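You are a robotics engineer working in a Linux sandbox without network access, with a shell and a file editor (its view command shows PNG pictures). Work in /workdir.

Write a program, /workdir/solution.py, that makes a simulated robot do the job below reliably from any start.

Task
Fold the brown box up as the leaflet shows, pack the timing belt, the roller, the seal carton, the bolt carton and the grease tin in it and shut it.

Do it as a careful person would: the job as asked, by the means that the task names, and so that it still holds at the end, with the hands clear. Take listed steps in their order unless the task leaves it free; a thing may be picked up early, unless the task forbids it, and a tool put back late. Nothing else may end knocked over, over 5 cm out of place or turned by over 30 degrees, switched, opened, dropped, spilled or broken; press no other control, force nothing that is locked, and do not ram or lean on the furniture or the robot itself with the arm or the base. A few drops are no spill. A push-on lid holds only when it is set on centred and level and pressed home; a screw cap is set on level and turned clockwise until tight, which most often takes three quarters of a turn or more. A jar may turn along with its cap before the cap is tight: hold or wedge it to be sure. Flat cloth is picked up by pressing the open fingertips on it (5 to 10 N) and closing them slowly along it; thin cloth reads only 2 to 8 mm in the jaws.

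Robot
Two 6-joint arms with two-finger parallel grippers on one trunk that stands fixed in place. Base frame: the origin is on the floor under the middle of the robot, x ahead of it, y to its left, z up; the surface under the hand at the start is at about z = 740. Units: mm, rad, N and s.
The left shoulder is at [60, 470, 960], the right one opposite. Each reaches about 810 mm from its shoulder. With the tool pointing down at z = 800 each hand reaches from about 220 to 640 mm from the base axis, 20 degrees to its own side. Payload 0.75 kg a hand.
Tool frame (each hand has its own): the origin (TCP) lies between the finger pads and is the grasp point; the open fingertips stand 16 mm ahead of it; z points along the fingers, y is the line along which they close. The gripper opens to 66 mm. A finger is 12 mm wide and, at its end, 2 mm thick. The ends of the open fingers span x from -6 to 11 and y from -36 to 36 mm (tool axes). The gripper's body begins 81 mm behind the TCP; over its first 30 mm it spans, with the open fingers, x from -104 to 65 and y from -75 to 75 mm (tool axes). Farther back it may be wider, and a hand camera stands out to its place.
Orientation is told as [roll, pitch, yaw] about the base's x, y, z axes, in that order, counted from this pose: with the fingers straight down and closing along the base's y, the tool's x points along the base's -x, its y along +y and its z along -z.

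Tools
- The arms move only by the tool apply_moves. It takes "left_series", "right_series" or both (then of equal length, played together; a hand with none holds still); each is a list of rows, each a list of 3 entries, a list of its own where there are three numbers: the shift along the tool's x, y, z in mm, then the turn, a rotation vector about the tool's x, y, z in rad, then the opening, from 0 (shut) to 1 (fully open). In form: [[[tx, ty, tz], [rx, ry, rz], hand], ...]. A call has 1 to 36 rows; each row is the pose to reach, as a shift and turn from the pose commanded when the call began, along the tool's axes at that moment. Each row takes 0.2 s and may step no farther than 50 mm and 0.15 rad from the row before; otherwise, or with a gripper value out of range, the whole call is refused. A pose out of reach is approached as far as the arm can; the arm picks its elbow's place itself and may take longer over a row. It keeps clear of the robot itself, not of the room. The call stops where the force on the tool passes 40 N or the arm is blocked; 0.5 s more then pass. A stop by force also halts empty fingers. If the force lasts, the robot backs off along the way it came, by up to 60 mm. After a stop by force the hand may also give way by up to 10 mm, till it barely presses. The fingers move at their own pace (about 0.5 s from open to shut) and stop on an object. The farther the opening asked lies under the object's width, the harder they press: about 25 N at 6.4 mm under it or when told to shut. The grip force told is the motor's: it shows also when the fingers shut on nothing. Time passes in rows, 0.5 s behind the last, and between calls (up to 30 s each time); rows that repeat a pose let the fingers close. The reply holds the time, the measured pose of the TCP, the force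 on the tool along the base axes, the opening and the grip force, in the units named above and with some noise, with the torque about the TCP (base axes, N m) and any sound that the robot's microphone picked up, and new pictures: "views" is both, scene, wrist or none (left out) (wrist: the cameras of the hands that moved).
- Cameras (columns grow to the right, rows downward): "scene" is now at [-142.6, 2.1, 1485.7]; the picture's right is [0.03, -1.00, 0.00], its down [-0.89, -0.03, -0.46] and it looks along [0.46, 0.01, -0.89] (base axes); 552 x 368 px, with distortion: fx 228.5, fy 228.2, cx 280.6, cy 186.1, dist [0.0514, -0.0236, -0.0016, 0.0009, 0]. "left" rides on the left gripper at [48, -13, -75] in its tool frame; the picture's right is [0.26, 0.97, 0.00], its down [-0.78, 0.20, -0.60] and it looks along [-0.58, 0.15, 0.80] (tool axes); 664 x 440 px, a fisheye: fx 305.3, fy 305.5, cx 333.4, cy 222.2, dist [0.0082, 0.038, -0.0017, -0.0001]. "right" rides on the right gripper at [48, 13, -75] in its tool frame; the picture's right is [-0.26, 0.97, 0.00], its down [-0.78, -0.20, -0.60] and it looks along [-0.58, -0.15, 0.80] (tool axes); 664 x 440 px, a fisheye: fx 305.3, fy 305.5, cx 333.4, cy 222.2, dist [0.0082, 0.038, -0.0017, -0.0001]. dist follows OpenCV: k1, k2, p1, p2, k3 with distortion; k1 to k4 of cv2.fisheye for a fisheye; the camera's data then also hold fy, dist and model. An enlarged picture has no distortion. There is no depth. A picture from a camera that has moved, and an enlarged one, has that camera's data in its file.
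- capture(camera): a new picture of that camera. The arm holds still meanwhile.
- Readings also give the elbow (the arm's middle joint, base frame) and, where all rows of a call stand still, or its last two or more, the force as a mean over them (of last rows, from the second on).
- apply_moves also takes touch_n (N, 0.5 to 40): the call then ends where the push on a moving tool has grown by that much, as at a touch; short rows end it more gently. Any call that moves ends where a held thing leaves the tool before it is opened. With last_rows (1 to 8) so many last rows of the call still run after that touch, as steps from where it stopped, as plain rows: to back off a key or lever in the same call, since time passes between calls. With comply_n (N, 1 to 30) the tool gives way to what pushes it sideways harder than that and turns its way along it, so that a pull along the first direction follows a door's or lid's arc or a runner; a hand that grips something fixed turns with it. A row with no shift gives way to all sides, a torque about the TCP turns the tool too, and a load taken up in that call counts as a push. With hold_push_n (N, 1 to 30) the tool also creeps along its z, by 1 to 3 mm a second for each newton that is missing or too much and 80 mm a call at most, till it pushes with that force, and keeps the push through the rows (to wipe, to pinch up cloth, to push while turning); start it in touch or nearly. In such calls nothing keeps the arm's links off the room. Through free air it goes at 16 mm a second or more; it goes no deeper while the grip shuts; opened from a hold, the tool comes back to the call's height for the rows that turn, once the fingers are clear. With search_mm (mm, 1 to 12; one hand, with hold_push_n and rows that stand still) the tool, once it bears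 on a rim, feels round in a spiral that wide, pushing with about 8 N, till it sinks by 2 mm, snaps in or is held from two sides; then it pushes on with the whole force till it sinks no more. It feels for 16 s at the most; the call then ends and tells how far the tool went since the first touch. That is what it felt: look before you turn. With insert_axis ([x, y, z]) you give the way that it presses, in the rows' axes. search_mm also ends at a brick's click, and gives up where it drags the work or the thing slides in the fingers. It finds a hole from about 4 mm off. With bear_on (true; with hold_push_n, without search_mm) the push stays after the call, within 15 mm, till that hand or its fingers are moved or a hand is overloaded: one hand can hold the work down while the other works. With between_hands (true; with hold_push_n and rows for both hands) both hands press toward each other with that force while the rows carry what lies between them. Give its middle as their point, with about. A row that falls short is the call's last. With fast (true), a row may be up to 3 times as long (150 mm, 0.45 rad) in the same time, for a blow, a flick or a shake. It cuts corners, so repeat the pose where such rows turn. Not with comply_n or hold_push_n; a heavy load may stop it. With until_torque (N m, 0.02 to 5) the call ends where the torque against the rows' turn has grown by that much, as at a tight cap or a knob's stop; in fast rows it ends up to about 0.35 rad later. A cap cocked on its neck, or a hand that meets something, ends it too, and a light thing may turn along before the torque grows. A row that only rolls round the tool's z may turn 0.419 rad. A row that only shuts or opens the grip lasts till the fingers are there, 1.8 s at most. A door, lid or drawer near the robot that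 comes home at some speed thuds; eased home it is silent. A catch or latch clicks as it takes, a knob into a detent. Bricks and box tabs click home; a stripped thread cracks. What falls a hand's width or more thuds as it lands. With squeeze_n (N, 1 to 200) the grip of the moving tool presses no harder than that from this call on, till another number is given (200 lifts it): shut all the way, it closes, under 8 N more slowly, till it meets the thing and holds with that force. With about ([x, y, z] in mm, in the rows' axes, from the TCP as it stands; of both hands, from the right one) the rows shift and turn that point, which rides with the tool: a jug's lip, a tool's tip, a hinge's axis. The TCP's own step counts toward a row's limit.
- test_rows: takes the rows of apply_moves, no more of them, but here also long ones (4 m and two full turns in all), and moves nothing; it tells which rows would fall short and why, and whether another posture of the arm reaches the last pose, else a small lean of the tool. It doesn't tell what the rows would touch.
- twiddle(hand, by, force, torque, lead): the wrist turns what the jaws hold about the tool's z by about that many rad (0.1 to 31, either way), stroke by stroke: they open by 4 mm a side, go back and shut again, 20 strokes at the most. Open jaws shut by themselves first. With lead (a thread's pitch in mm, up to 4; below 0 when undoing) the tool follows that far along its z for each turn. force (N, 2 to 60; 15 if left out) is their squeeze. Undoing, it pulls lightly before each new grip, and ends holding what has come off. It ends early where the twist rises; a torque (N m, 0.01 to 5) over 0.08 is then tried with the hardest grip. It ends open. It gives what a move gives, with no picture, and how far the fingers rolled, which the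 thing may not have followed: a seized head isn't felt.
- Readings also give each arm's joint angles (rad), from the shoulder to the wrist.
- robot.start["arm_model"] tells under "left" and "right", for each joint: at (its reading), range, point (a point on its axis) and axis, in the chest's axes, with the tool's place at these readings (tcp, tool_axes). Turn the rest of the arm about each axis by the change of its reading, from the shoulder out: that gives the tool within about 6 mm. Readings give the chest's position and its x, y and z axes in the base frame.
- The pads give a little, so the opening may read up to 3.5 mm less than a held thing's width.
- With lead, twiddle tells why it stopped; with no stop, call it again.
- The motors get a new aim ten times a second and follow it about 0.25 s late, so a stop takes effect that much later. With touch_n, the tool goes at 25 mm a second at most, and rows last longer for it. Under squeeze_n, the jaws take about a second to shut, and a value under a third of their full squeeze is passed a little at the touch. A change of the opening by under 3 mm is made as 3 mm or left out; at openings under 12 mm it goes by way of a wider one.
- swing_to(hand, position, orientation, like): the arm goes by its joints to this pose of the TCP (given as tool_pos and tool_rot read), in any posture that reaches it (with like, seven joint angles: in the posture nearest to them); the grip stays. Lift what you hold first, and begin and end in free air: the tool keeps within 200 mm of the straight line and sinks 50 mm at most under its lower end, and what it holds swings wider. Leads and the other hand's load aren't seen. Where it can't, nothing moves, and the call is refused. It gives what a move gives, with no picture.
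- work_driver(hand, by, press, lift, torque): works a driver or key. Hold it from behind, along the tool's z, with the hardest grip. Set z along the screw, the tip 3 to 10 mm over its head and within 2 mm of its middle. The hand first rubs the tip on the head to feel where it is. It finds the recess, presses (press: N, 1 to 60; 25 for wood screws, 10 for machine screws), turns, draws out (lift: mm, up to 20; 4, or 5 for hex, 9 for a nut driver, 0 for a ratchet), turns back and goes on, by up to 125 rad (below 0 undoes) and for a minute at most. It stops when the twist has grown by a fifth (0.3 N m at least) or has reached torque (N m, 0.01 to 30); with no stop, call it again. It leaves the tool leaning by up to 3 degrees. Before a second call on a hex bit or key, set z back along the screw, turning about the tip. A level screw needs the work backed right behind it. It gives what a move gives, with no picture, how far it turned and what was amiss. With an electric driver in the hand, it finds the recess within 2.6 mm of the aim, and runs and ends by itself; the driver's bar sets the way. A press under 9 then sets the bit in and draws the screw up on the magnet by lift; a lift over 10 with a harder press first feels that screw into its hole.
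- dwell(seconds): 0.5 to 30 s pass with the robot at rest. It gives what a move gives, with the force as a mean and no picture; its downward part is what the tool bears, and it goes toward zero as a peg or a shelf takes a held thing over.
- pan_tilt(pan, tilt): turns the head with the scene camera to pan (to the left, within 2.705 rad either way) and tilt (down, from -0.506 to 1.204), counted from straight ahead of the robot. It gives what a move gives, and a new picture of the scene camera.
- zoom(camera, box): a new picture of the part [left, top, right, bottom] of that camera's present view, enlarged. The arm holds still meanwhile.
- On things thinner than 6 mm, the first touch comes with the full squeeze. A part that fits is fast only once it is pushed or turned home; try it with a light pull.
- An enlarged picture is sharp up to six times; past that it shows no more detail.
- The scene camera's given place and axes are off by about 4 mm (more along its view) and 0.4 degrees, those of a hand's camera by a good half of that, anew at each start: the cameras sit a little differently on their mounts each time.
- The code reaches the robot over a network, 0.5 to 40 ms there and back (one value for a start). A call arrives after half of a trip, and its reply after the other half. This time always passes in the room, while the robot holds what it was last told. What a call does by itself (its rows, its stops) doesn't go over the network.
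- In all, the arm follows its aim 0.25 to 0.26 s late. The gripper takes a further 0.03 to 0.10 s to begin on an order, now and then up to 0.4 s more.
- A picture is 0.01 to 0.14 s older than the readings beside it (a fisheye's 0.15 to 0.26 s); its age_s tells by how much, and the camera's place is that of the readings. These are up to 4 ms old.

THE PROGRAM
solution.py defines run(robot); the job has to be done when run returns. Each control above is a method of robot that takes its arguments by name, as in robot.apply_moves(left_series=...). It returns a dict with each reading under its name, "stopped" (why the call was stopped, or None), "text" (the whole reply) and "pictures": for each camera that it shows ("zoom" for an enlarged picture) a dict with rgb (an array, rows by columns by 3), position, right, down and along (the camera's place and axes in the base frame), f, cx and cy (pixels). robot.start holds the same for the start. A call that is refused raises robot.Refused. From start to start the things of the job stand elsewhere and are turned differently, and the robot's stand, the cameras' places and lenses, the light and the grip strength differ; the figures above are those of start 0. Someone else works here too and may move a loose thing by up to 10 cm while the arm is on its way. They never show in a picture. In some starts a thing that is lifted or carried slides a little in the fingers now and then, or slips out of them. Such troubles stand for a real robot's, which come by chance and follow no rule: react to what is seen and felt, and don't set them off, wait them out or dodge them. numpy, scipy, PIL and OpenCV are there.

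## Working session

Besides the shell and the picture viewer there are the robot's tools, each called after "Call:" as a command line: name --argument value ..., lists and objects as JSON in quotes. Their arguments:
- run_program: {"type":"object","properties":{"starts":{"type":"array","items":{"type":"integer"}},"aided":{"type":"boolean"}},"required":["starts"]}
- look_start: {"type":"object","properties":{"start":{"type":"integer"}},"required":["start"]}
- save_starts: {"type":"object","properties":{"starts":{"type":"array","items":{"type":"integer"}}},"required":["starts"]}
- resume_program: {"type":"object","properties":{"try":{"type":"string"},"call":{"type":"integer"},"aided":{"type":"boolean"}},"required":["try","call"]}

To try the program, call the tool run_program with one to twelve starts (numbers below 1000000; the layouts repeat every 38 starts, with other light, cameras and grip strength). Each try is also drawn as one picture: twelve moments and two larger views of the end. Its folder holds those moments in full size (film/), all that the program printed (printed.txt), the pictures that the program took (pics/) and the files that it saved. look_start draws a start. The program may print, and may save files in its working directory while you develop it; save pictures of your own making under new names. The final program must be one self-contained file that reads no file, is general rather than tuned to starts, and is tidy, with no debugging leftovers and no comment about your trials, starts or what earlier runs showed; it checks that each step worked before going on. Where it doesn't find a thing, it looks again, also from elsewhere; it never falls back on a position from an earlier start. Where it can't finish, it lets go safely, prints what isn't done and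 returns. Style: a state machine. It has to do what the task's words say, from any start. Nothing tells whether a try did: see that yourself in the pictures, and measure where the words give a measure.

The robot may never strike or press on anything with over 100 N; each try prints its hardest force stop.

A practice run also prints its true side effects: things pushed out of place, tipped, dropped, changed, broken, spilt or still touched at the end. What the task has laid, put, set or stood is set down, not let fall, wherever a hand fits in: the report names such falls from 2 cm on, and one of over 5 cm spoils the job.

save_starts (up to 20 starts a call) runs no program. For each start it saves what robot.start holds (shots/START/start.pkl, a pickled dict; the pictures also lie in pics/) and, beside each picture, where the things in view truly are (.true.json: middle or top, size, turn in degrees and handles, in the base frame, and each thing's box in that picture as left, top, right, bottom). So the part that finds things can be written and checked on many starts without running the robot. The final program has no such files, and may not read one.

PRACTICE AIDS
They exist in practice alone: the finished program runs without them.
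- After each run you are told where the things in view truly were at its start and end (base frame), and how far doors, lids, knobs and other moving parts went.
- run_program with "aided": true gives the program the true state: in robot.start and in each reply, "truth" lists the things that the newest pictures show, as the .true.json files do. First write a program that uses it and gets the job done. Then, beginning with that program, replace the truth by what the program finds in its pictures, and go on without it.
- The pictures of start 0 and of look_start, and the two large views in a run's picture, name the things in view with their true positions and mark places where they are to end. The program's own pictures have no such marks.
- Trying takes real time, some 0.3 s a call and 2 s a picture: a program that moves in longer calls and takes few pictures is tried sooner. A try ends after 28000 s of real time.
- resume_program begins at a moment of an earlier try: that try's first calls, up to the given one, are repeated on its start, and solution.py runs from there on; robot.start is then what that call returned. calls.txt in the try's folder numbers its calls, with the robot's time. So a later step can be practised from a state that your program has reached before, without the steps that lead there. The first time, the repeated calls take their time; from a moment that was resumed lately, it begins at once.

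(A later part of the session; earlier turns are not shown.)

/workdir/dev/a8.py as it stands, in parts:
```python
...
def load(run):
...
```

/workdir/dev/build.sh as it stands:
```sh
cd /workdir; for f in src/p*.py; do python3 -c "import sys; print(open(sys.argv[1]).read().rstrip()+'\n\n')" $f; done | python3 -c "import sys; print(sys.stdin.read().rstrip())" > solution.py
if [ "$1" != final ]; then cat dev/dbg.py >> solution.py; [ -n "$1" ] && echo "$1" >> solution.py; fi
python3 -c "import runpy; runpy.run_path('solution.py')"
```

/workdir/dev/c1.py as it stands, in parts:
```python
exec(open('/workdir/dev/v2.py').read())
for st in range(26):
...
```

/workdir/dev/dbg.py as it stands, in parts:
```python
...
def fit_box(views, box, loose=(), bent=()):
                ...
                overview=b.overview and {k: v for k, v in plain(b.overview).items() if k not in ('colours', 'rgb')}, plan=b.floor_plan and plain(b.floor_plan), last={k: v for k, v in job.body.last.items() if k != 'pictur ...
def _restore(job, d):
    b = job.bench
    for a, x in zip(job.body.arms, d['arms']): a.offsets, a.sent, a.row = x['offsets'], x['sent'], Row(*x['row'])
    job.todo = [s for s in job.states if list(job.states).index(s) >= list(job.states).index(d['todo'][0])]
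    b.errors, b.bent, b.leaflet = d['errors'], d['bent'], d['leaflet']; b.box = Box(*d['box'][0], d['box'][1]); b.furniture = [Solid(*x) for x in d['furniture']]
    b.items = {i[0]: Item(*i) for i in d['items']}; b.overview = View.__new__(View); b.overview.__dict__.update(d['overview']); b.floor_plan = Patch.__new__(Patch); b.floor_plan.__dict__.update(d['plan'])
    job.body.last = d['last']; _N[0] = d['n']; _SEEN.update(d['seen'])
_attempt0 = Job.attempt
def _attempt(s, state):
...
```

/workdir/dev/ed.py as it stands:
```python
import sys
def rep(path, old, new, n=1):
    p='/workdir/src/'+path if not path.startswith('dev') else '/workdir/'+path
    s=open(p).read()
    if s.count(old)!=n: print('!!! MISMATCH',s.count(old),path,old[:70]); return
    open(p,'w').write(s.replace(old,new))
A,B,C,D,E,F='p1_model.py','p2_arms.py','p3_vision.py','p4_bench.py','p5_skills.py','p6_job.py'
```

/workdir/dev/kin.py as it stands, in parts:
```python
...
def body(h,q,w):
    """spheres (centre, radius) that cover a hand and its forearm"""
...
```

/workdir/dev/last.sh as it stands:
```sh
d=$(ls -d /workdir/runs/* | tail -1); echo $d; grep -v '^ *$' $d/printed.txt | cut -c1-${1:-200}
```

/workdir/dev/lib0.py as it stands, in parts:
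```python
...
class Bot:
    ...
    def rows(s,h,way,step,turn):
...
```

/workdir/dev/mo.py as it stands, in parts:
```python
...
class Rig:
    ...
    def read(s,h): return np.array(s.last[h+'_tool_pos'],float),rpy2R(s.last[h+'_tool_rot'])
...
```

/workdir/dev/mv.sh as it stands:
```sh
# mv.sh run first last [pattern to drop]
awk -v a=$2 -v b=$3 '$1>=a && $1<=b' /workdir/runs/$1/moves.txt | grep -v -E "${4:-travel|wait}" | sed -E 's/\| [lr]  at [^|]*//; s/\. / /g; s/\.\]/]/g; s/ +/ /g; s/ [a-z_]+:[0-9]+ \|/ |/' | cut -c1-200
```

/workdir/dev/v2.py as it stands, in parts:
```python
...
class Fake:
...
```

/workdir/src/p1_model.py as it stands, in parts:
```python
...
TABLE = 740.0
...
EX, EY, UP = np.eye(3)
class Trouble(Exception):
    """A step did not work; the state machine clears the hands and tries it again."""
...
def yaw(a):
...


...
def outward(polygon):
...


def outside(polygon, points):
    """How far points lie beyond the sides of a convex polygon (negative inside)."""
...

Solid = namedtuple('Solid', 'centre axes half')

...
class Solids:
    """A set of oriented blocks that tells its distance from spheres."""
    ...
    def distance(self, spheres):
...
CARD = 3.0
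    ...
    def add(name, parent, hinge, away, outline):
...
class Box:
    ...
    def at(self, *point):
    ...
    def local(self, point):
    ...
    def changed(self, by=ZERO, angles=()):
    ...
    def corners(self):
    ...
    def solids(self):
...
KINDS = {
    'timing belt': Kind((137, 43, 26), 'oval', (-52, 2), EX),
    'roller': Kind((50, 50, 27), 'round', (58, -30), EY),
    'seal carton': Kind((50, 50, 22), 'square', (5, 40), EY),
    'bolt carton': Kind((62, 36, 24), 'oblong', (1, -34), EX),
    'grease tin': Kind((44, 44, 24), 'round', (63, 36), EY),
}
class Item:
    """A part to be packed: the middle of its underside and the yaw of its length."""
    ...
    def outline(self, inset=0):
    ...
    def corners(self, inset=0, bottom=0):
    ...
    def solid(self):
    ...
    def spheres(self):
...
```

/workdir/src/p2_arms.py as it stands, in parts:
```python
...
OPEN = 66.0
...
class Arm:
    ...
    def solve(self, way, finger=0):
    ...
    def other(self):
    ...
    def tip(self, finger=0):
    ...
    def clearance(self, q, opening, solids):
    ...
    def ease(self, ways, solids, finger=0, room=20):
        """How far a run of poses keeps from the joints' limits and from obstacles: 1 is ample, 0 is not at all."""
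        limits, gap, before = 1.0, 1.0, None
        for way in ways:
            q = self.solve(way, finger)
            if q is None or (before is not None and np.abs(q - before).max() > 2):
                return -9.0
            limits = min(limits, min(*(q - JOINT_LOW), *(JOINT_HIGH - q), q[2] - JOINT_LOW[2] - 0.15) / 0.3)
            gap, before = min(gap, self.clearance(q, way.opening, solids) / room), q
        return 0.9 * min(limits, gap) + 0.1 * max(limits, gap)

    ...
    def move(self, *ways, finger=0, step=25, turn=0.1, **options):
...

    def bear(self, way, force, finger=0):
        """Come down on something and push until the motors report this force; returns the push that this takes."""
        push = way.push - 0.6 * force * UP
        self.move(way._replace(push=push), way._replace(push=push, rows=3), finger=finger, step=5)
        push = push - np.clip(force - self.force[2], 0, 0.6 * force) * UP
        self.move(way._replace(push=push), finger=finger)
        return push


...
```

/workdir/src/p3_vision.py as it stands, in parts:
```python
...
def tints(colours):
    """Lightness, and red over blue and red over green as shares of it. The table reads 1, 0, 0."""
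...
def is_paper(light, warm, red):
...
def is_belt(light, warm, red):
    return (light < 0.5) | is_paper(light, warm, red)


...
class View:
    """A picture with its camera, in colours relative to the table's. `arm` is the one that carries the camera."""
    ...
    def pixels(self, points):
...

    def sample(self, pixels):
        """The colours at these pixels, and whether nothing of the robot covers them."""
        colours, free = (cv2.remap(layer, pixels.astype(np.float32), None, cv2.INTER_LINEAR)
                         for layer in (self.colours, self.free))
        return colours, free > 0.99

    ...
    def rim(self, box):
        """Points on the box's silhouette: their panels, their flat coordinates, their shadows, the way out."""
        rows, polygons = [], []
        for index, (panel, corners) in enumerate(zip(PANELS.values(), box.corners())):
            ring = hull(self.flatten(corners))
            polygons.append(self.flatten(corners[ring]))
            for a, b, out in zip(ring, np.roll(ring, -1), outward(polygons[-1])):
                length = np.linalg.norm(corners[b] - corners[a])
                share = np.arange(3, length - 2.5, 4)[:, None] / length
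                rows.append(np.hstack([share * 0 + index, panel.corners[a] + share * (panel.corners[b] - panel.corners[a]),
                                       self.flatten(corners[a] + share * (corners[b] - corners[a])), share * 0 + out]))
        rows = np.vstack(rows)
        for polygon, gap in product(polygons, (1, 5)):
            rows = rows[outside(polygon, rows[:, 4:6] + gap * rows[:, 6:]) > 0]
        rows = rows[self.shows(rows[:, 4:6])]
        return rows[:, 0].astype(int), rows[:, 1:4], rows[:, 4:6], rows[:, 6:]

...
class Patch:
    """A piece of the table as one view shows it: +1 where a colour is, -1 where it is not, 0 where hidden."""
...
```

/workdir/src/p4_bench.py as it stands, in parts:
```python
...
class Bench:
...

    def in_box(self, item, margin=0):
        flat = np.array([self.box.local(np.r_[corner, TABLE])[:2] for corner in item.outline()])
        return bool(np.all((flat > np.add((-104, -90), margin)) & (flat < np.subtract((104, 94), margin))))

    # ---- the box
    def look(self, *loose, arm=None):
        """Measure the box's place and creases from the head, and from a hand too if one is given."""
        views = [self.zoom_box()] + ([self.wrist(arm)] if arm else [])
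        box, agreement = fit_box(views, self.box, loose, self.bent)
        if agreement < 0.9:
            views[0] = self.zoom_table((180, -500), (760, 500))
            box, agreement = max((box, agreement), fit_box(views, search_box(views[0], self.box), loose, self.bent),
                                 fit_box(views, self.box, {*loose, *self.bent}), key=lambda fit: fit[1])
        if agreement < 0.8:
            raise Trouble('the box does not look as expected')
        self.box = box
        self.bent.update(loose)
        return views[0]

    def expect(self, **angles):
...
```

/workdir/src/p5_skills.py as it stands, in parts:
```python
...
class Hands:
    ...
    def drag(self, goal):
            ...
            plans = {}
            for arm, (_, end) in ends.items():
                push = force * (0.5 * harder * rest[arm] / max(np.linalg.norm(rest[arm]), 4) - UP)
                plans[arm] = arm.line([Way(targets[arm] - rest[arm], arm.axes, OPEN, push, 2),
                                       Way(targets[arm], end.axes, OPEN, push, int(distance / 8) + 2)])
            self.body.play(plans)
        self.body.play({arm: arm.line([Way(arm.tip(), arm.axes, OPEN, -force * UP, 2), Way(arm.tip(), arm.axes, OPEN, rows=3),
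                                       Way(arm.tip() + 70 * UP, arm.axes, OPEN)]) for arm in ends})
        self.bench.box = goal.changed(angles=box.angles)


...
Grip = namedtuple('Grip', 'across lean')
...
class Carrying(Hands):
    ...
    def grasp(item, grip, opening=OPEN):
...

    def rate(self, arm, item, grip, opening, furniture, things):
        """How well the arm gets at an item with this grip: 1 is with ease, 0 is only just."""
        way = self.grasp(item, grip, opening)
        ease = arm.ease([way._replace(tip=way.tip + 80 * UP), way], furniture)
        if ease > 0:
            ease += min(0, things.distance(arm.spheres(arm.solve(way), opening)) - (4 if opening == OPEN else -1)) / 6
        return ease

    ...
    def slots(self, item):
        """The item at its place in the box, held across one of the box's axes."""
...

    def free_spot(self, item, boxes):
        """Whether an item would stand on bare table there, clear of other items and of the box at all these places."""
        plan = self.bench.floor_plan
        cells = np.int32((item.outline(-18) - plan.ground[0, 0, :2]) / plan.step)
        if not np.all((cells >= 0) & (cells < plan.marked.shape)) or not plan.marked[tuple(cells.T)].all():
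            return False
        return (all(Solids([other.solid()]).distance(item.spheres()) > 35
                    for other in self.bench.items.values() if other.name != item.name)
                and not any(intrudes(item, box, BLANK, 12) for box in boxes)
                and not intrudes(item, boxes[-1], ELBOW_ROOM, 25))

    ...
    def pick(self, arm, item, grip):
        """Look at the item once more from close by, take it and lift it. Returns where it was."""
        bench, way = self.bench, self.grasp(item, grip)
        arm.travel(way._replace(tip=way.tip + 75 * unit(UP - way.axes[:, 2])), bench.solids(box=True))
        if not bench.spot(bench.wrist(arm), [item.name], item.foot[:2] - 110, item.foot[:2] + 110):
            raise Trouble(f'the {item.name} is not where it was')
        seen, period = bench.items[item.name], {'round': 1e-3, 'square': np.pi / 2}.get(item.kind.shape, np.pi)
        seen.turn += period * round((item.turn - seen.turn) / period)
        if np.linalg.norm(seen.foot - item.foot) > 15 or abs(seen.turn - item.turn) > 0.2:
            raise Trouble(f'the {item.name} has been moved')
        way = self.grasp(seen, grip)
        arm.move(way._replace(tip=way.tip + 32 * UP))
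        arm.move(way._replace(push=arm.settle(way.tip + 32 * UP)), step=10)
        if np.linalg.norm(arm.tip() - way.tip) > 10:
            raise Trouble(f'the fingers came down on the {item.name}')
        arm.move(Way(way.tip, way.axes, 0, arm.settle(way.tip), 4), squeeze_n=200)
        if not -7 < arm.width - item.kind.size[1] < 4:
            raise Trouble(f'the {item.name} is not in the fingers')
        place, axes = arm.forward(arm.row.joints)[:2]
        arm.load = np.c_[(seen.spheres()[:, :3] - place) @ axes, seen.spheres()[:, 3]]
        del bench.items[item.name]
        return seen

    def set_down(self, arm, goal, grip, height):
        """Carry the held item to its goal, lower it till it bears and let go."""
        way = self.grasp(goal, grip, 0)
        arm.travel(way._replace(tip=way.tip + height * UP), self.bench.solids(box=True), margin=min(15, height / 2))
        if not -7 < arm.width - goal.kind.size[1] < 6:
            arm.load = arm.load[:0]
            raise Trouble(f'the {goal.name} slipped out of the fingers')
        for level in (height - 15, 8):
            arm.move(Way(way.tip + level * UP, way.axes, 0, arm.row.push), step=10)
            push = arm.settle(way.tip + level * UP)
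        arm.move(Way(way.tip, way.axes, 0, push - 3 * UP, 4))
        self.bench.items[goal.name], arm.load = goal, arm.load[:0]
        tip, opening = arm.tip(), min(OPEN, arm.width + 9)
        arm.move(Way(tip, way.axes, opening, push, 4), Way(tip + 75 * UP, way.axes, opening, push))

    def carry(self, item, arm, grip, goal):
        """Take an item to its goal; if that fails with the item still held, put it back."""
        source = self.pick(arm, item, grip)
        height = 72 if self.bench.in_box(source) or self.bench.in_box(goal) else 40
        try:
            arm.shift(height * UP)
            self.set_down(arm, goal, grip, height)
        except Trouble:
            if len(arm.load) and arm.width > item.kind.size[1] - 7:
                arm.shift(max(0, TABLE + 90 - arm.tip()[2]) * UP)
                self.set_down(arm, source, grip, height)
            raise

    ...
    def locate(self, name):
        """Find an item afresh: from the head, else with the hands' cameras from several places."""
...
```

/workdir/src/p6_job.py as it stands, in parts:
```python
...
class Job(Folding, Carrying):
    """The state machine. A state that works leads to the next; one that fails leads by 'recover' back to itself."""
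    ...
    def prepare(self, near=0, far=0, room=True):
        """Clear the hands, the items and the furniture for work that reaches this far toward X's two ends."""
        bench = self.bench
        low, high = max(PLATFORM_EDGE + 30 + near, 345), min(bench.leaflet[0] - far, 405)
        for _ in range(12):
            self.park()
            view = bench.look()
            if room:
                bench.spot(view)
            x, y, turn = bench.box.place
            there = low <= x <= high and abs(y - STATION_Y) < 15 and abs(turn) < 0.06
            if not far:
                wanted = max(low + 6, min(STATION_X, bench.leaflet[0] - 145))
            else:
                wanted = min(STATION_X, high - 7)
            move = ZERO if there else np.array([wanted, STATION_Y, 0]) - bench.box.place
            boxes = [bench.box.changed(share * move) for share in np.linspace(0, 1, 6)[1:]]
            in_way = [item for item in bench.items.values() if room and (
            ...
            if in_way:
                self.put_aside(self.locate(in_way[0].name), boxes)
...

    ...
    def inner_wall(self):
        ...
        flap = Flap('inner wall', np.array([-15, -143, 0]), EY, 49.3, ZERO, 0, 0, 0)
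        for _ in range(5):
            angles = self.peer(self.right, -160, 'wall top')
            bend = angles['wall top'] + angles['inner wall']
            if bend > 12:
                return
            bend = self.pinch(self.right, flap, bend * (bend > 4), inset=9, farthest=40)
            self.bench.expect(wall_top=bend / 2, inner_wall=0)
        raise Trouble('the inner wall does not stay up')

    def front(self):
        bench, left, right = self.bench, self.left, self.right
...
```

```bash
cd /workdir; sh dev/last.sh 170
```

```text
/workdir/runs/079_start13
restored /workdir/runs/078_start13/st_1226.5_385.pkl 1226.5
== pack the timing belt @call 670 t=1227
  look0[673] s q=0.99 at [392.1 -53.7   0.6] err [4.3 5.5 0.8] nbe=88/74
  spot s timing belt [ 579.7 -469.2  740. ] [ 8.7  6.8 -0.3]
  plan[674] ('timing belt', 1.0, 'right', (90, 0), array([340. , -52.3, 743. ]))
  spot r timing belt [ 579.1 -471.2  740. ] [ 8.1  4.8 -0.3]
  look1[698] s q=0.94 at [392.1 -53.5   0.6] err [3.9 4.7 0.6] nbe=88/74
  spot s timing belt [330.  -72.6 743. ] [-4.  -8.6 -6.6]
  plan[699] ('timing belt', 0, None, None, None)
  plan[699] ('timing belt', 0, None, None, None)
  tug[707] [373.3 -47.6 743. ]
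  look2[709] s q=0.95 at [435.3 -28.2   2.7] err [3.7 5.2 0.6] nbe=88/74
  drag[718] [386. -60.   0.]
  look3[721] s q=0.94 at [392.4 -60.8   1.6] err [4.  4.8 0.7] nbe=88/74
  spot s timing belt MISSING ([338.0, -71.0, 756.0], 0)
  spot s timing belt [342.1 -64.4 743. ] [ 4.1  6.6 -2. ]
== pack the roller @call 724 t=1323
  look4[725] s q=0.94 at [392.4 -60.7   1.6] err [4.  4.9 0.7] nbe=88/74
  spot s roller [ 415.1 -459.9  740. ] [ 7.1  5.1 17. ]
  plan[726] ('roller', np.float64(0.98), 'right', (90, 0), array([451.2, -89.1, 743. ]))
  spot r roller [ 417.8 -460.5  740. ] [ 9.8  4.5 17. ]
  look5[753] s q=0.92 at [392.4 -60.7   1.6] err [4.  4.9 0.7] nbe=88/74
  spot s roller [450.  -88.5 743. ] [ 4.   5.5 15. ]
== pack the seal carton @call 755 t=1361
  look6[756] s q=0.92 at [392.4 -60.7   1.6] err [4.  4.9 0.7] nbe=88/74
  spot s seal carton [325.7 393.9 740. ] [-1.3  3.9  1.1]
  plan[757] ('seal carton', np.float64(0.66), 'left', (90, 30), array([396.2, -20.6, 743. ]))
  spot l seal carton [327.8 394.5 740. ] [0.8 4.5 0.9]
  look7[787] s q=0.89 at [392.4 -60.7   1.6] err [4.  4.9 0.7] nbe=88/74
  spot s seal carton [396.8 -23.5 743. ] [ 4.8  4.5 -1. ]
== pack the bolt carton @call 789 t=1403
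  look8[791] s q=0.89 at [392.4 -60.7   1.6] err [4.  4.9 0.7] nbe=88/74
  spot s bolt carton [460.9 471.9 740. ] [-1.1  5.9  1.3]
  plan[792] ('bolt carton', 0, None, None, None)
  plan[792] ('bolt carton', np.float64(0.99), 'left', (90, 0), array([420., 450., 740.]))
  spot l bolt carton [484.8 554.6 740. ] [-1.2  6.6  2.6]
Failed to pack the bolt carton: the bolt carton has been moved.
== pack the bolt carton @call 797 t=1413
  look9[799] s q=0.89 at [392.4 -60.8   1.6] err [4.  4.8 0.7] nbe=88/74
  spot s bolt carton [483.5 553.6 740. ] [-2.5  5.6  1.1]
  plan[800] ('bolt carton', 0, None, None, None)
  plan[800] ('bolt carton', np.float64(0.99), 'left', (90, 0), array([420., 470., 740.]))
  spot l bolt carton [484.5 553.4 740. ] [-1.5  5.4  1.1]
  look10[826] s q=0.89 at [392.4 -60.7   1.6] err [4.  4.9 0.7] nbe=88/74
  spot s bolt carton [417.5 469.5 740. ] [-1.5  4.5  1.6]
  plan[827] ('bolt carton', 0, None, None, None)
  plan[827] ('bolt carton', np.float64(0.99), 'left', (90, 0), array([400., 450., 740.]))
  spot l bolt carton [419.3 469.5 740. ] [0.3 4.5 0.4]
  look11[855] s q=0.89 at [392.4 -60.8   1.6] err [4.  4.8 0.7] nbe=88/74
  spot s bolt carton [397.2 449.2 740. ] [-1.8  4.2  0. ]
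  plan[856] ('bolt carton', 0, None, None, None)
  plan[856] ('bolt carton', np.float64(0.99), 'left', (90, 0), array([400., 430., 740.]))
  spot l bolt carton [399.6 449.6 740. ] [0.6 4.6 0. ]
  look12[881] s q=0.89 at [392.4 -60.8   1.6] err [4.  4.8 0.7] nbe=88/74
  spot s bolt carton [397.5 429.9 740. ] [-0.5  4.9  1.7]
  plan[882] ('bolt carton', 0, None, None, None)
  plan[882] ('bolt carton', np.float64(1.0), 'left', (90, 0), array([400., 430., 740.]))
  spot l bolt carton [398.2 429.7 740. ] [0.2 4.7 0.6]
   NOTE[896] stopped in row 2 (left hand): the held thing left the tool shift:491 carry:1547 put_aside:1600
Failed to pack the bolt carton: a part slipped out of the fingers.
== pack the bolt carton @call 900 t=1517
  look13[902] s q=0.89 at [392.4 -60.8   1.6] err [4.  4.8 0.7] nbe=88/74
  spot s bolt carton MISSING ([400.0, 420.0, 752.0], 0)
  spot s bolt carton [398.8 425.4 740. ] [-1.2  5.4 -0.3]
  plan[904] ('bolt carton', 0, None, None, None)
  plan[904] ('bolt carton', np.float64(1.0), 'left', (90, 0), array([400., 430., 740.]))
  spot l bolt carton [399.8 425.  740. ] [-0.2  5.   0.9]
  look14[932] s q=0.89 at [392.4 -60.8   1.6] err [4.  4.8 0.7] nbe=88/74
  spot s bolt carton [396.8 429.1 740. ] [-1.2  5.1  1.6]
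  plan[933] ('bolt carton', 0, None, None, None)
  plan[933] ('bolt carton', np.float64(1.0), 'left', (90, 0), array([400., 430., 740.]))
  spot l bolt carton [398.5 428.7 740. ] [0.5 4.7 1.6]
  look15[958] s q=0.89 at [392.4 -60.8   1.6] err [4.  4.8 0.7] nbe=88/74
  spot s bolt carton [396.9 429.1 740. ] [-1.1  5.1  1.6]
  plan[959] ('bolt carton', 0, None, None, None)
  plan[959] ('bolt carton', np.float64(1.0), 'left', (90, 0), array([400., 430., 740.]))
  spot l bolt carton [398.6 429.1 740. ] [0.6 5.1 0.4]
  look16[974] s q=0.89 at [392.4 -60.8   1.6] err [4.  4.8 0.7] nbe=88/74
  spot s bolt carton [396.4 430.4 740. ] [-1.6  4.4  1.7]
  plan[975] ('bolt carton', 0, None, None, None)
  plan[975] ('bolt carton', np.float64(1.0), 'left', (90, 0), array([400., 430., 740.]))
  spot l bolt carton [397.2 430.3 740. ] [-0.8  4.3  0. ]
  look17[990] s q=0.89 at [392.4 -60.8   1.6] err [4.  4.8 0.7] nbe=88/74
  spot s bolt carton [398.4 429.5 740. ] [-1.6  4.5  1.7]
  plan[991] ('bolt carton', 0, None, None, None)
  plan[991] ('bolt carton', np.float64(1.0), 'left', (90, 0), array([400., 430., 740.]))
  spot l bolt carton [401.  430.2 740. ] [1.  5.2 0. ]
Failed to pack the bolt carton: the bolt carton does not get into the box.
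== pack the bolt carton @call 1010 t=1633
Not done: pack the bolt carton, pack the grease tin, lift the lid, shut the box.
final wt=90 flap=54 nw=88
```

```bash
cd /workdir; ls runs/079_start13/pics | head -30; cat runs/079_start13/calls.txt | sed -n '670,760p' | grep -n -E 'zoom|wrist' | cut -c1-120 | head -20; sh dev/mv.sh 079_start13 674 698 | cut -c1-130
```

```text
1002_zoom.json
1002_zoom.png
1003_zoom.json
1003_zoom.png
1004_zoom.json
1004_zoom.png
1006_left.json
1006_left.png
1029_zoom.json
1029_zoom.png
1030_zoom.json
1030_zoom.png
1031_zoom.json
1031_zoom.png
1033_left.json
1033_left.png
1045_zoom.json
1045_zoom.png
1046_zoom.json
1046_zoom.png
1047_zoom.json
1047_zoom.png
1049_left.json
1049_left.png
1061_zoom.json
1061_zoom.png
1062_zoom.json
1062_zoom.png
1063_zoom.json
1063_zoom.png
4:673 1235.8 s zoom
5:674 1235.9 s zoom
29:698 1272.6 s zoom
30:699 1272.7 s zoom
40:709 1289.9 s zoom
52:721 1321.6 s zoom
53:722 1321.7 s zoom
54:723 1321.8 s zoom
56:725 1322.6 s zoom
57:726 1322.8 s zoom
84:753 1360.1 s zoom
85:754 1360.2 s zoom
87:756 1361.1 s zoom
88:757 1361.2 s zoom
677 pick:1515 carry:1544 | r* at [ 579 -471 42] err [-0.5 4 -3.8] push [0 0 0] F [ 2 -0 2] w 65.8/66 g 0 # fw=89 wt=90 iw=90 flap=
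678 settle:516 pick:1516 | r* at [ 579 -471 42] err [-0.4 1 -4.4] push [-1 -1 3] F [2 1 1] w 65.8/66 g 0 # fw=89 wt=90 iw=90 flap=
679 settle:516 pick:1516 | r* at [ 579 -471 42] err [-1 0.9 -4.9] push [-2 -1 6] F [-1 -0 -1] w 65.8/66 g 0 # fw=89 wt=90 iw=90 fl
680 settle:516 pick:1516 | r* at [ 579 -471 42] err [-1.4 -0.6 -4.9] push [-3 -1 9] F [ 0 1 -1] w 65.8/66 g 0 # fw=89 wt=90 iw=90 
681 settle:516 pick:1516 | r* at [ 579 -471 42] err [-1.4 -0.7 -4.8] push [-4 -1 12] F [ 0 1 -2] w 65.8/66 g 0 # fw=89 wt=90 iw=90
682 pick:1516 carry:1544 | r* at [ 579 -471 10] err [ 4.3 -0.8 7.7] push [-4 -1 12] F [2 1 1] w 65.8/66 g 0 # fw=89 wt=90 iw=90 fl
683 settle:516 pick:1519 | r* at [ 579 -471 10] err [ 0.2 -0.7 0.2] push [-5 -1 8] F [-1 0 1] w 65.8/66 g 0 # fw=89 wt=90 iw=90 fl
684 pick:1519 carry:1544 | r* at [ 579 -471 10] err [-1.2 -0.4 -0.8] push [-5 -1 8] F [ 0 -1 6] w 40.9/0 g 25 # fw=89 wt=90 iw=90 
685 shift:491 carry:1547 | r* at [ 578 -472 81] err [-2 0.5 -8.7] push [0 0 0] F [ 0 0 -4] w 40.9/0 g 24 # fw=89 wt=90 iw=90 flap=
687 set_down:1535 carry:1548 | r* at [340 -52 70] err [ 0 1.9 -0.1] push [0 0 0] F [ 0 -0 -1] w 40.9/0 g 24 # fw=89 wt=90 iw=90 fs
688 settle:516 set_down:1536 | r* at [340 -52 70] err [-0.3 1 -1.7] push [-1 -2 1] F [-1 0 -1] w 40.9/0 g 25 # fw=89 wt=90 iw=90 f
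689 settle:516 set_down:1536 | r* at [340 -52 70] err [-0.9 0.1 -2.7] push [-1 -3 2] F [-0 1 -1] w 40.9/0 g 24 # fw=89 wt=90 iw=90
690 settle:516 set_down:1536 | r* at [340 -52 70] err [-1 -0 -2.9] push [-1 -3 4] F [ 1 2 -1] w 40.9/0 g 24 # fw=89 wt=90 iw=90 fs
691 settle:516 set_down:1536 | r* at [340 -52 70] err [-0 -0.8 -2.8] push [-2 -4 6] F [ 1 2 -2] w 40.9/0 g 24 # fw=89 wt=90 iw=90 
692 set_down:1535 carry:1548 | r* at [340 -52 21] err [2.5 1.2 4.3] push [-2 -4 6] F [1 0 0] w 40.9/0 g 24 # fw=89 wt=90 iw=90 fs=
693 settle:516 set_down:1536 | r* at [340 -52 21] err [ 0.7 -0.5 1.4] push [-2 -4 4] F [ 1 -0 0] w 40.9/0 g 24 # fw=89 wt=90 iw=90
694 settle:516 set_down:1536 | r* at [340 -52 21] err [-0.2 -0.7 -0.5] push [-2 -3 2] F [-0 -0 -0] w 40.9/0 g 25 # fw=89 wt=90 iw=
695 set_down:1537 carry:1548 | r* at [340 -52 13] err [-1.6 -3.4 -2.7] push [-2 -3 -1] F [-2 -3 4] w 40.9/0 g 25 # fw=89 wt=90 iw=
696 set_down:1540 carry:1548 | r* at [338 -56 85] err [ 0.7 -1.3 1.6] push [-2 -3 2] F [ 1 1 -2] w 49.8/50 g 0 # fw=89 wt=90 iw=90
```

```bash
cd /workdir; ls runs/079_start13/pics | grep -E '^(69|70|72|75|78|79)' | grep png | tr '\n' ' '
```

```text
789_zoom.png 790_zoom.png 791_zoom.png 793_zoom.png 794_zoom.png 796_right.png 
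```

```bash
cd /workdir; ls runs/079_start13/pics | grep png | sort -n | tr '\n' ' ' | cut -c1-1500
```

```text
740_zoom.png 741_zoom.png 743_right.png 766_zoom.png 767_zoom.png 777_zoom.png 789_zoom.png 790_zoom.png 791_zoom.png 793_zoom.png 794_zoom.png 796_right.png 822_zoom.png 823_zoom.png 825_zoom.png 826_zoom.png 828_left.png 856_zoom.png 857_zoom.png 858_zoom.png 860_zoom.png 861_zoom.png 862_zoom.png 864_left.png 868_zoom.png 869_zoom.png 870_zoom.png 872_left.png 895_zoom.png 896_zoom.png 897_zoom.png 899_left.png 924_zoom.png 925_zoom.png 926_zoom.png 928_left.png 951_zoom.png 952_zoom.png 953_zoom.png 955_left.png 972_zoom.png 973_zoom.png 974_zoom.png 975_zoom.png 977_left.png 1002_zoom.png 1003_zoom.png 1004_zoom.png 1006_left.png 1029_zoom.png 1030_zoom.png 1031_zoom.png 1033_left.png 1045_zoom.png 1046_zoom.png 1047_zoom.png 1049_left.png 1061_zoom.png 1062_zoom.png 1063_zoom.png 1065_left.png 
```

```bash
cd /workdir; python3 -c "
from PIL import Image
fs=['767','789','790','856','857']
ims=[Image.open(f'runs/079_start13/pics/{f}_zoom.png') for f in fs]
print([i.size for i in ims])
W=Image.new('RGB',(1300,900))
W.paste(ims[0].resize((650,int(650*ims[0].size[1]/ims[0].size[0]))),(0,0))
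W.paste(ims[2].resize((650,int(650*ims[2].size[1]/ims[2].size[0]))),(650,0))
W.paste(ims[3].resize((650,int(650*ims[3].size[1]/ims[3].size[0]))),(0,450))
W.paste(ims[4].resize((650,int(650*ims[4].size[1]/ims[4].size[0]))),(650,450))
W.save('/tmp/a.png')"
```

```text
[(552, 372), (552, 372), (552, 372), (552, 372), (552, 372)]
```

View /tmp/a.png

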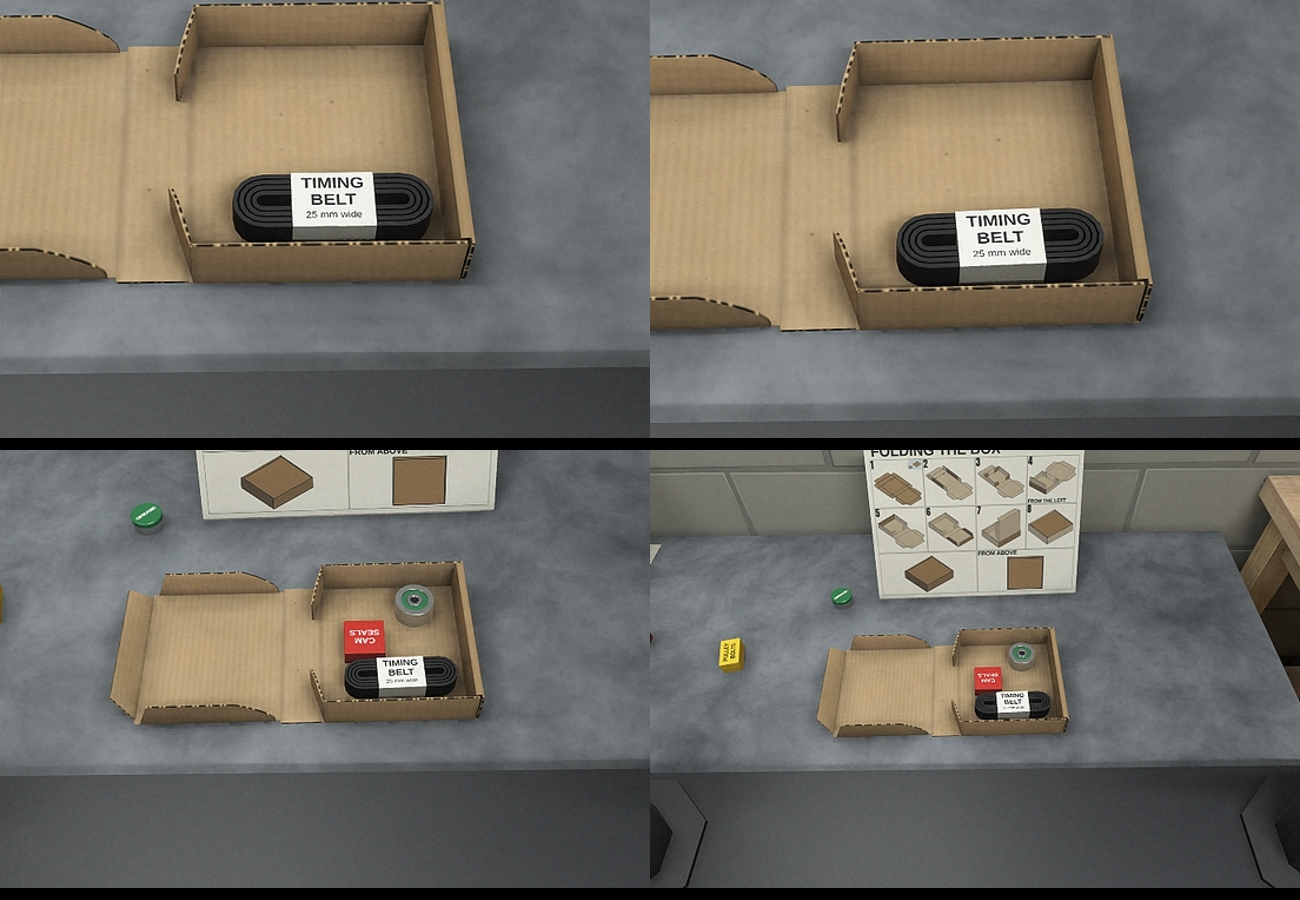

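```bash
cd /workdir; cat dev/v2.py; cat runs/079_start13/pics/767_zoom.json | cut -c1-600; ls runs/079_start13/*.pkl | grep st_
```

```text
import pickle,glob,time,sys,json
exec(''.join(open(f).read()+'\n\n' for f in sorted(glob.glob('/workdir/src/p*.py'))))
np.set_printoptions(precision=1,suppress=True,linewidth=200)
poses=np.load('/workdir/dev/poses.npy')
class Refused(Exception): pass
class Fake:
    Refused=Refused
    def __init__(s,r): s.start=r
def start_of(st): return pickle.load(open(f'/workdir/shots/{st}/start.pkl','rb'))
def truth_of(st):
    d={}
    for f in glob.glob(f'/workdir/shots/{st}/pics/*.true.json'):
        for t in json.load(open(f))['things']: d[t['name']]=t
    return d
def parked(r):
    b=Body(Fake(r))
    for a in b.arms: a.row=a.row._replace(joints=a.solve(Way(np.array([270,-a.sign*560,1010.]),FINGERS_DOWN,66)))
    return b
{"position": [-133.6, 0.0, 1495.3], "right": [-0.0001, -1.0, 0.0], "down": [-0.8138, 0.0001, -0.5811], "along": [0.5811, -0.0001, -0.8138], "f": 1098.0, "cx": 205.8, "cy": 121.6, "age_s": 0.021}
runs/079_start13/st_1227.2_385.pkl
runs/079_start13/st_1322.6_274.pkl
runs/079_start13/st_1361.0_273.pkl
runs/079_start13/st_1403.3_271.pkl
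runs/079_start13/st_1412.9_271.pkl
runs/079_start13/st_1517.2_271.pkl
runs/079_start13/st_1633.4_272.pkl
```

```bash
cd /workdir; cat > dev/h.py <<'EOF'
exec(open('/workdir/dev/v2.py').read())
from PIL import Image
_d=open('/workdir/dev/dbg.py').read()
_N=[0]; _SEEN={}
exec(_d[_d.index('def _restore'):_d.index('_attempt0 =')])
def job_of(f):
    d=pickle.load(open(f,'rb')); job=Job(Fake(d['last'])); _restore(job,d); return job
def pic(run,n):
    f=glob.glob(f'/workdir/runs/{run}*/pics/{n}_*.png')[0]
    d=json.load(open(f[:-3]+'json')); d['rgb']=np.array(Image.open(f).convert('RGB')); return d
def zview(job,run,n): return View(pic(run,n),job.bench.errors['scene'],job.body.arms)
EOF
cat > /tmp/t1.py <<'EOF'
exec(open('/workdir/dev/h.py').read())
job=job_of('runs/079_start13/st_1322.6_274.pkl')
ims=[]
for n in (767,790,857):
    v=zview(job,'079',n)
    p=Patch(v,(260,-180),(420,60),0.6,is_belt)
    col=v.sample(v.pixels(p.ground))[0]
    l,w,r=tints(col)
    neutral=(l<0.5)&(col[...,0]-col[...,2]<0.08)|is_paper(l,w,r)
    ims.append(np.vstack([np.uint8(np.clip(col*100,0,255)),np.dstack([np.uint8(p.marked*255)]*3),np.dstack([np.uint8(neutral*255)]*3)]))
Image.fromarray(np.hstack(ims)).save('/tmp/a.png')
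EOF
python3 /tmp/t1.py
```

```text
(no output)
```

View /tmp/a.png

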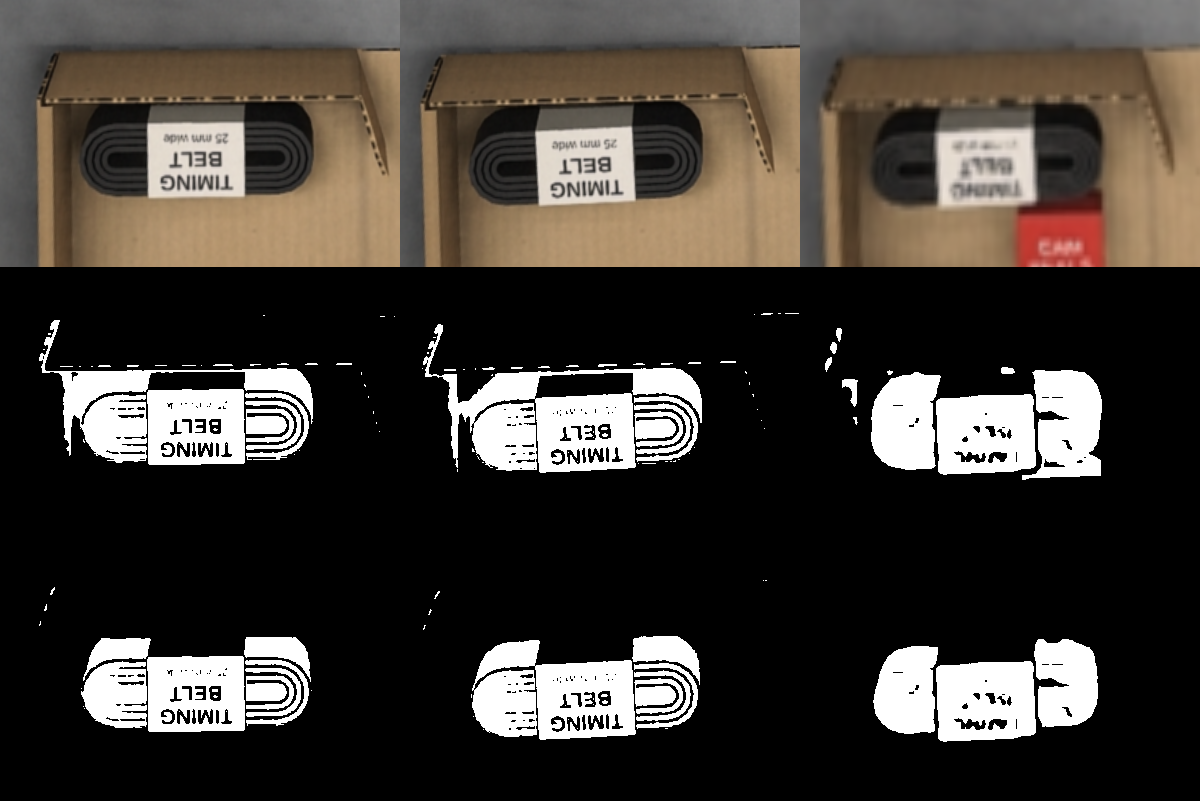

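```bash
cd /workdir; cat > /tmp/e1.py <<'EOF'
exec(open('/workdir/dev/ed.py').read())
rep(C, "    return (light < 0.5) | is_paper(light, warm, red)", "    return (light < 0.5) & (abs(warm) * light < 0.08) | is_paper(light, warm, red)")
rep(A, """Solid = namedtuple(""", '''def gap(a, b):
    """The distance between two convex polygons (negative if they overlap)."""
    return max((q @ outward(p).T - (outward(p) * p).sum(1)).min(0).max() for p, q in ((a, b), (b, a)))


Solid = namedtuple(''')
rep(A, "(-52, 2), EX", "(-52, 7), EX")
rep(A, "'round', (58, -30), EY", "'round', (61, 38), EY")
rep(A, "(5, 40), EY", "(4, 38), EY")
rep(A, "(1, -34), EX", "(12, -31), EX")
rep(A, "(63, 36), EY", "(62, -31), EY")
rep(B, """        limits, gap, before = 1.0, 1.0, None""", """        limits, free, before = 1.0, 1.0, None""")
rep(B, """            gap, before = min(gap, self.clearance(q, way.opening, solids) / room), q
        return 0.9 * min(limits, gap) + 0.1 * max(limits, gap)""", """            free, before = min(free, self.clearance(q, way.opening, solids) / room), q
        return 0.9 * min(limits, free) + 0.1 * max(limits, free)""")
rep(C, "for polygon, gap in product(polygons, (1, 5)):\n            rows = rows[outside(polygon, rows[:, 4:6] + gap * rows[:, 6:]) > 0]", "for polygon, step in product(polygons, (1, 5)):\n            rows = rows[outside(polygon, rows[:, 4:6] + step * rows[:, 6:]) > 0]")
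rep(B, """    def bear(self, way""", '''    def descend(self, way, levels):
        """Go down toward a pose by stages, taking up the arm's error on the way; returns the pose to ask for."""
        bias = np.zeros(3)
        for stage, level in enumerate(levels):
            self.move(way._replace(tip=way.tip + level * UP + bias), step=10)
            error = way.tip + level * UP - self.tip()
            if stage and error[2] < -9:
                raise Trouble(f'the {self.name} hand came down on something')
            bias += 0.8 * error
        return way._replace(tip=way.tip + bias)

    def bear(self, way''')
rep(C, """    def sample(self, pixels):""", '''    def hide(self, corners):
        pixels = self.pixels(corners)
        if np.abs(pixels).max() < 2000:
            cv2.fillConvexPoly(self.free, cv2.convexHull(np.int32(pixels)), 0)

    def sample(self, pixels):''')
rep(D, """    def in_box(self, item, margin=0):
        flat = np.array([self.box.local(np.r_[corner, TABLE])[:2] for corner in item.outline()])
        return bool(np.all((flat > np.add((-104, -90), margin)) & (flat < np.subtract((104, 94), margin))))
""", '''    def wall_gap(self, item):
        """How far an item keeps from the walls, inside the box."""
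        flat = self.box.local(item.corners())[:, :2]
        return min((flat - (-100, -83.5)).min(), ((100, 90) - flat).min())

    def in_box(self, item):
        return self.wall_gap(item) > -6

    def contents(self):
        return [item for item in self.items.values() if self.in_box(item)]
''')
rep(D, """        box, agreement = fit_box(views, self.box, loose, self.bent)
""", """        for view, item in product(views, self.contents()):
            view.hide(item.corners(-3))
        box, agreement = fit_box(views, self.box, loose, self.bent)
""")
rep(D, """        self.box = box
        self.bent.update(loose)
        return views[0]
""", '''        self.move_box(box)
        self.bent.update(loose)
        return views[0]

    def move_box(self, box):
        """Note where the box is now; what lies in it goes along."""
        for item in self.contents():
            item.foot, item.turn = box.at(*self.box.local(item.foot)), item.turn + box.place[2] - self.box.place[2]
        self.box = box
''')
rep(E, "self.bench.box = goal.changed(angles=box.angles)", "self.bench.move_box(goal.changed(angles=box.angles))")
s=open(E).read()
a=s.index("    def rate(self, arm"); b=s.index("    def free_spot(")
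s=s[:a]+'''    def rate(self, arm, item, grip, spare, things, margin):
        """How well the arm gets at an item with this grip, opened this much wider: 1 is with ease, 0 only just."""
        way = self.grasp(item, grip, item.kind.size[1] + spare)
        ease = arm.ease([way._replace(tip=way.tip + 80 * UP), way], Solids(self.bench.furniture))
        if ease > 0:
            ease += min(0, things.distance(arm.spheres(arm.solve(way), way.opening)) - margin) / 6
        return ease

    def plan(self, item, goals):
        """The best arm, grip and goal for taking an item to one of these goals, and their rating."""
        bench, best = self.bench, (0, None, None, None)
        walls = Solids(bench.box.solids()[1:])
        things = Solids([*bench.box.solids()[1:], *(other.solid() for other in bench.items.values() if other is not item)])
        step = {'round': 30, 'square': 90}.get(item.kind.shape, 180)
        for arm, across, lean in product(self.body.arms, range(90, 450, step), (0, 10, -10, 20, -20, 30, -30, 40, -40)):
            grip, cost = Grip(across, lean), 0.005 * abs(lean)
            rating = self.rate(arm, item, grip, 14, things, 2 - 5 * bench.in_box(item)) if 1 - cost > best[0] else 0
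            for rank, goal in goals(grip) if rating - cost > best[0] else ():
                both = min(rating, self.rate(arm, goal, grip, 8, walls, -2)) - cost - rank
                if both > best[0]:
                    best = both, arm, grip, goal
        return best

    def slot(self, item):
        """The item at its place in the box, or a little off it where other items crowd it."""
        box, kind = self.bench.box, item.kind
        turn = box.place[2] + np.pi / 2 * kind.closing[0]
        others = [other.outline() for other in self.bench.contents() if other is not item]
        fingers = np.array([(1, 1), (-1, 1), (-1, -1), (1, -1)]) * (8, kind.size[1] / 2 + 14) @ yaw(turn)[:2, :2].T

        def placed(shift):
            return Item(item.name, box.at(*np.add(kind.slot, shift), CARD), turn)

        def room(shift):
            there = placed(shift)
            return (min([7, self.bench.wall_gap(there) - 5] + [gap(there.outline(), other) for other in others])
                    + min([0] + [gap(fingers + there.foot[:2], other) for other in others]) - 0.3 * np.hypot(*shift))

        return placed(max(product(range(-10, 11, 2), repeat=2), key=room))

    @staticmethod
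    def either_way(goal):
        """A goal turned so that the fingers close across it, whichever way the item is held."""
        return lambda grip: [(0, Item(goal.name, goal.foot, goal.turn + np.radians(way - grip.across))) for way in (90, 270)]

'''+s[b:]
a=s.index("        way = self.grasp(seen, grip)\n"); b=s.index("        if not -7 < arm.width - item.kind.size[1] < 4")
s=s[:a]+'''        way = arm.descend(self.grasp(seen, grip, item.kind.size[1] + 14), (45, 30, 18, 6))
        arm.move(way, way._replace(opening=0, rows=4), squeeze_n=200)
'''+s[b:]
a=s.index("        for level in (height - 15, 8):"); b=s.index("    def carry(self")
s=s[:a]+'''        way = arm.descend(way, np.arange(height - 10, 3, -14))
        arm.move(way._replace(push=-3 * UP, rows=4))
        self.bench.items[goal.name], arm.load = goal, arm.load[:0]
        way = way._replace(opening=min(OPEN, arm.width + 9))
        arm.move(way._replace(rows=4), way._replace(tip=way.tip + 75 * UP))

'''+s[b:]
s=s.replace("height = 72 if self.bench.in_box(source) or self.bench.in_box(goal) else 40","height = 72 if self.bench.in_box(source) or self.bench.in_box(goal) else 44")
open(E,'w').write(s)
rep(F, """        for _ in range(5):
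            self.prepare(room=False)
            item = self.locate(name)
            if self.bench.in_box(item, margin=9):
                return
            rating, *how = self.plan(item, self.slots(item))
            if rating > 0.1:
                self.carry(item, *how)
            else:
""", """        bench = self.bench
        for attempt in range(6):
            self.prepare(room=False)
            item = self.locate(name)
            goal = self.slot(item)
            if bench.in_box(item) and np.linalg.norm(item.foot[:2] - goal.foot[:2]) < 9 and bench.wall_gap(item) > 5:
                return
            rating, *how = self.plan(item, self.either_way(goal))
            if bench.in_box(item) and (rating < 0.1 or attempt > 3):
                return
            if rating > 0.1:
                self.carry(item, *how)
            else:
""")
EOF
python3 /tmp/e1.py;  sh dev/build.sh "STOP_AT='lift the lid'; MAX_FAIL=3"; grep -n "gap\b" src/*.py | cut -c1-150
```

```text
src/p1_model.py:85:def gap(a, b):
src/p1_model.py:134:def sphere_gap(a, b):
src/p2_arms.py:156:        return min(solids.distance(spheres), sphere_gap(spheres, self.other.spheres()))
src/p4_bench.py:97:    def wall_gap(self, item):
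src/p4_bench.py:103:        return self.wall_gap(item) > -6Traceback (most recent call last):
  File "/tmp/e1.py", line 70, in <module>
    s=open(E).read()
      ~~~~^^^
FileNotFoundError: [Errno 2] No such file or directory: 'p5_skills.py'
```

Call:
resume_program --try "078_start13" --call 669 --aided true

```text
start 13: the program crashed; ended at 1236 s after 5 calls; force stops 0; side effects: none; picture: runs/080_start13/film.png
truly, at the start (base frame, mm): brown box middle [442.0, -35.0, 741.0], turned 11.0 degrees; timing belt middle [571.0, -476.0, 753.0], turned 46.0 degrees; brown box inside top [442.0, -34.0, 743.0], turned 11.0 degrees; roller middle [442.0, -368.0, 753.0], turned -108.0 degrees; seal carton middle [327.0, 390.0, 751.0], turned -64.0 degrees; bolt carton middle [462.0, 466.0, 752.0], turned 13.0 degrees; grease tin middle [612.0, 274.0, 752.0], turned -44.0 degrees; brown box left lid wing middle [284.0, 167.0, 741.0], turned to 0.0 degrees (shut 90.0, open 0.0); brown box lid middle [398.0, 187.0, 741.0], turned to 0.0 degrees (shut 90.0, open 0.0); brown box left back ear middle [296.0, 53.0, 741.0], turned to 0.0 degrees (shut 90.0, open 0.0); brown box back wall middle [419.0, 78.0, 741.0], turned to -0.0 degrees (shut 90.0, open 0.0); brown box left side middle [319.0, -60.0, 741.0], turned to 0.0 degrees (shut 90.0, open 0.0); brown box lid flap middle [377.0, 291.0, 741.0], turned to 0.0 degrees (shut 90.0, open 0.0); brown box left front ear middle [342.0, -175.0, 741.0], turned to -0.0 degrees (shut 90.0, open 0.0); brown box right lid wing middle [511.0, 212.0, 741.0], turned to 0.0 degrees (shut 90.0, open 0.0); brown box right back ear middle [543.0, 102.0, 741.0], turned to 0.0 degrees (shut 90.0, open 0.0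)
truly, at the end (base frame, mm): brown box middle [388.0, -58.0, 742.0], turned 0.0 degrees; timing belt middle [571.0, -476.0, 753.0], turned 46.0 degrees; brown box inside top [388.0, -57.0, 743.0], turned 0.0 degrees; roller middle [408.0, -465.0, 753.0], turned -107.0 degrees; seal carton middle [327.0, 390.0, 751.0], turned -64.0 degrees; bolt carton middle [462.0, 466.0, 752.0], turned 13.0 degrees; grease tin middle [612.0, 274.0, 752.0], turned -44.0 degrees; vice jaw middle [233.0, -780.0, 950.0], slid to -0.0 (shut 0.0, open 80.0); vice screw bar middle [158.0, -780.0, 926.0], turned to -0.0 degrees (shut 0.0, open 200.0); brown box lid flap middle [388.0, 266.0, 758.0], turned to 54.6 degrees (shut 90.0, open 0.0); scrap tray middle [475.0, 710.0, 753.0], turned -90.0 degrees; brown box left lid wing middle [291.0, 171.0, 760.0], turned to 88.3 degrees (shut 90.0, open 0.0); brown box wall top middle [388.0, -147.0, 790.0], turned to 89.5 degrees (shut 90.0, open 0.0)
truly, parts that move: brown box left lid wing turns from 90 (shut) to 0 (open) degrees: 0 at the start, 0 to 88.3 on the way, 88.3 at the end; brown box lid turns from 90 (shut) to 0 (open) degrees: 0 at the start, 0 to 0 on the way, 0 at the end; brown box left back ear turns from 90 (shut) to 0 (open) degrees: 0 at the start, 0 to 73.9 on the way, 73.9 at the end; brown box back wall turns from 90 (shut) to 0 (open) degrees: -0 at the start, -0 to -0 on the way, -0 at the end; brown box left side turns from 90 (shut) to 0 (open) degrees: 0 at the start, 0 to 89.9 on the way, 89.9 at the end; brown box lid flap turns from 90 (shut) to 0 (open) degrees: 0 at the start, 0 to 54.6 on the way, 54.6 at the end; brown box left front ear turns from 90 (shut) to 0 (open) degrees: -0 at the start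, -0 to -0 on the way, -0 at the end; brown box right lid wing turns from 90 (shut) to 0 (open) degrees: 0 at the start, 0 to 86.8 on the way, 86.8 at the end
                                                                                                                                                                                                                                                                                                                                                                                                                                                                                                                                                                                                                                                                                                                                                                                                                                                                                                                                                                                                                                                                                                                                                                                                                                                                                                                                                                                                                                                                                                                                                                                                                                                                                 
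Traceback (most recent call last):
  File "solution.py", line 2008, in run
    try: job.run()
         ~~~~~~~^^
  File "solution.py", line 1674, in run
    state = self.recover() if state == 'recover' else self.attempt(state)
                                                      ~~~~~~~~~~~~^^^^^^^
  File "solution.py", line 2001, in _attempt
    return _attempt0(s, state)
  File "solution.py", line 1679, in attempt
    self.states[state]()
    ~~~~~~~~~~~~~~~~~~^^
  File "solution.py", line 1860, in pack
    if self.bench.in_box(item, margin=9):
       ~~~~~~~~~~~~~~~~~^^^^^^^^^^^^^^^^
TypeError: Bench.in_box() got an unexpected keyword argument 'margin'
```

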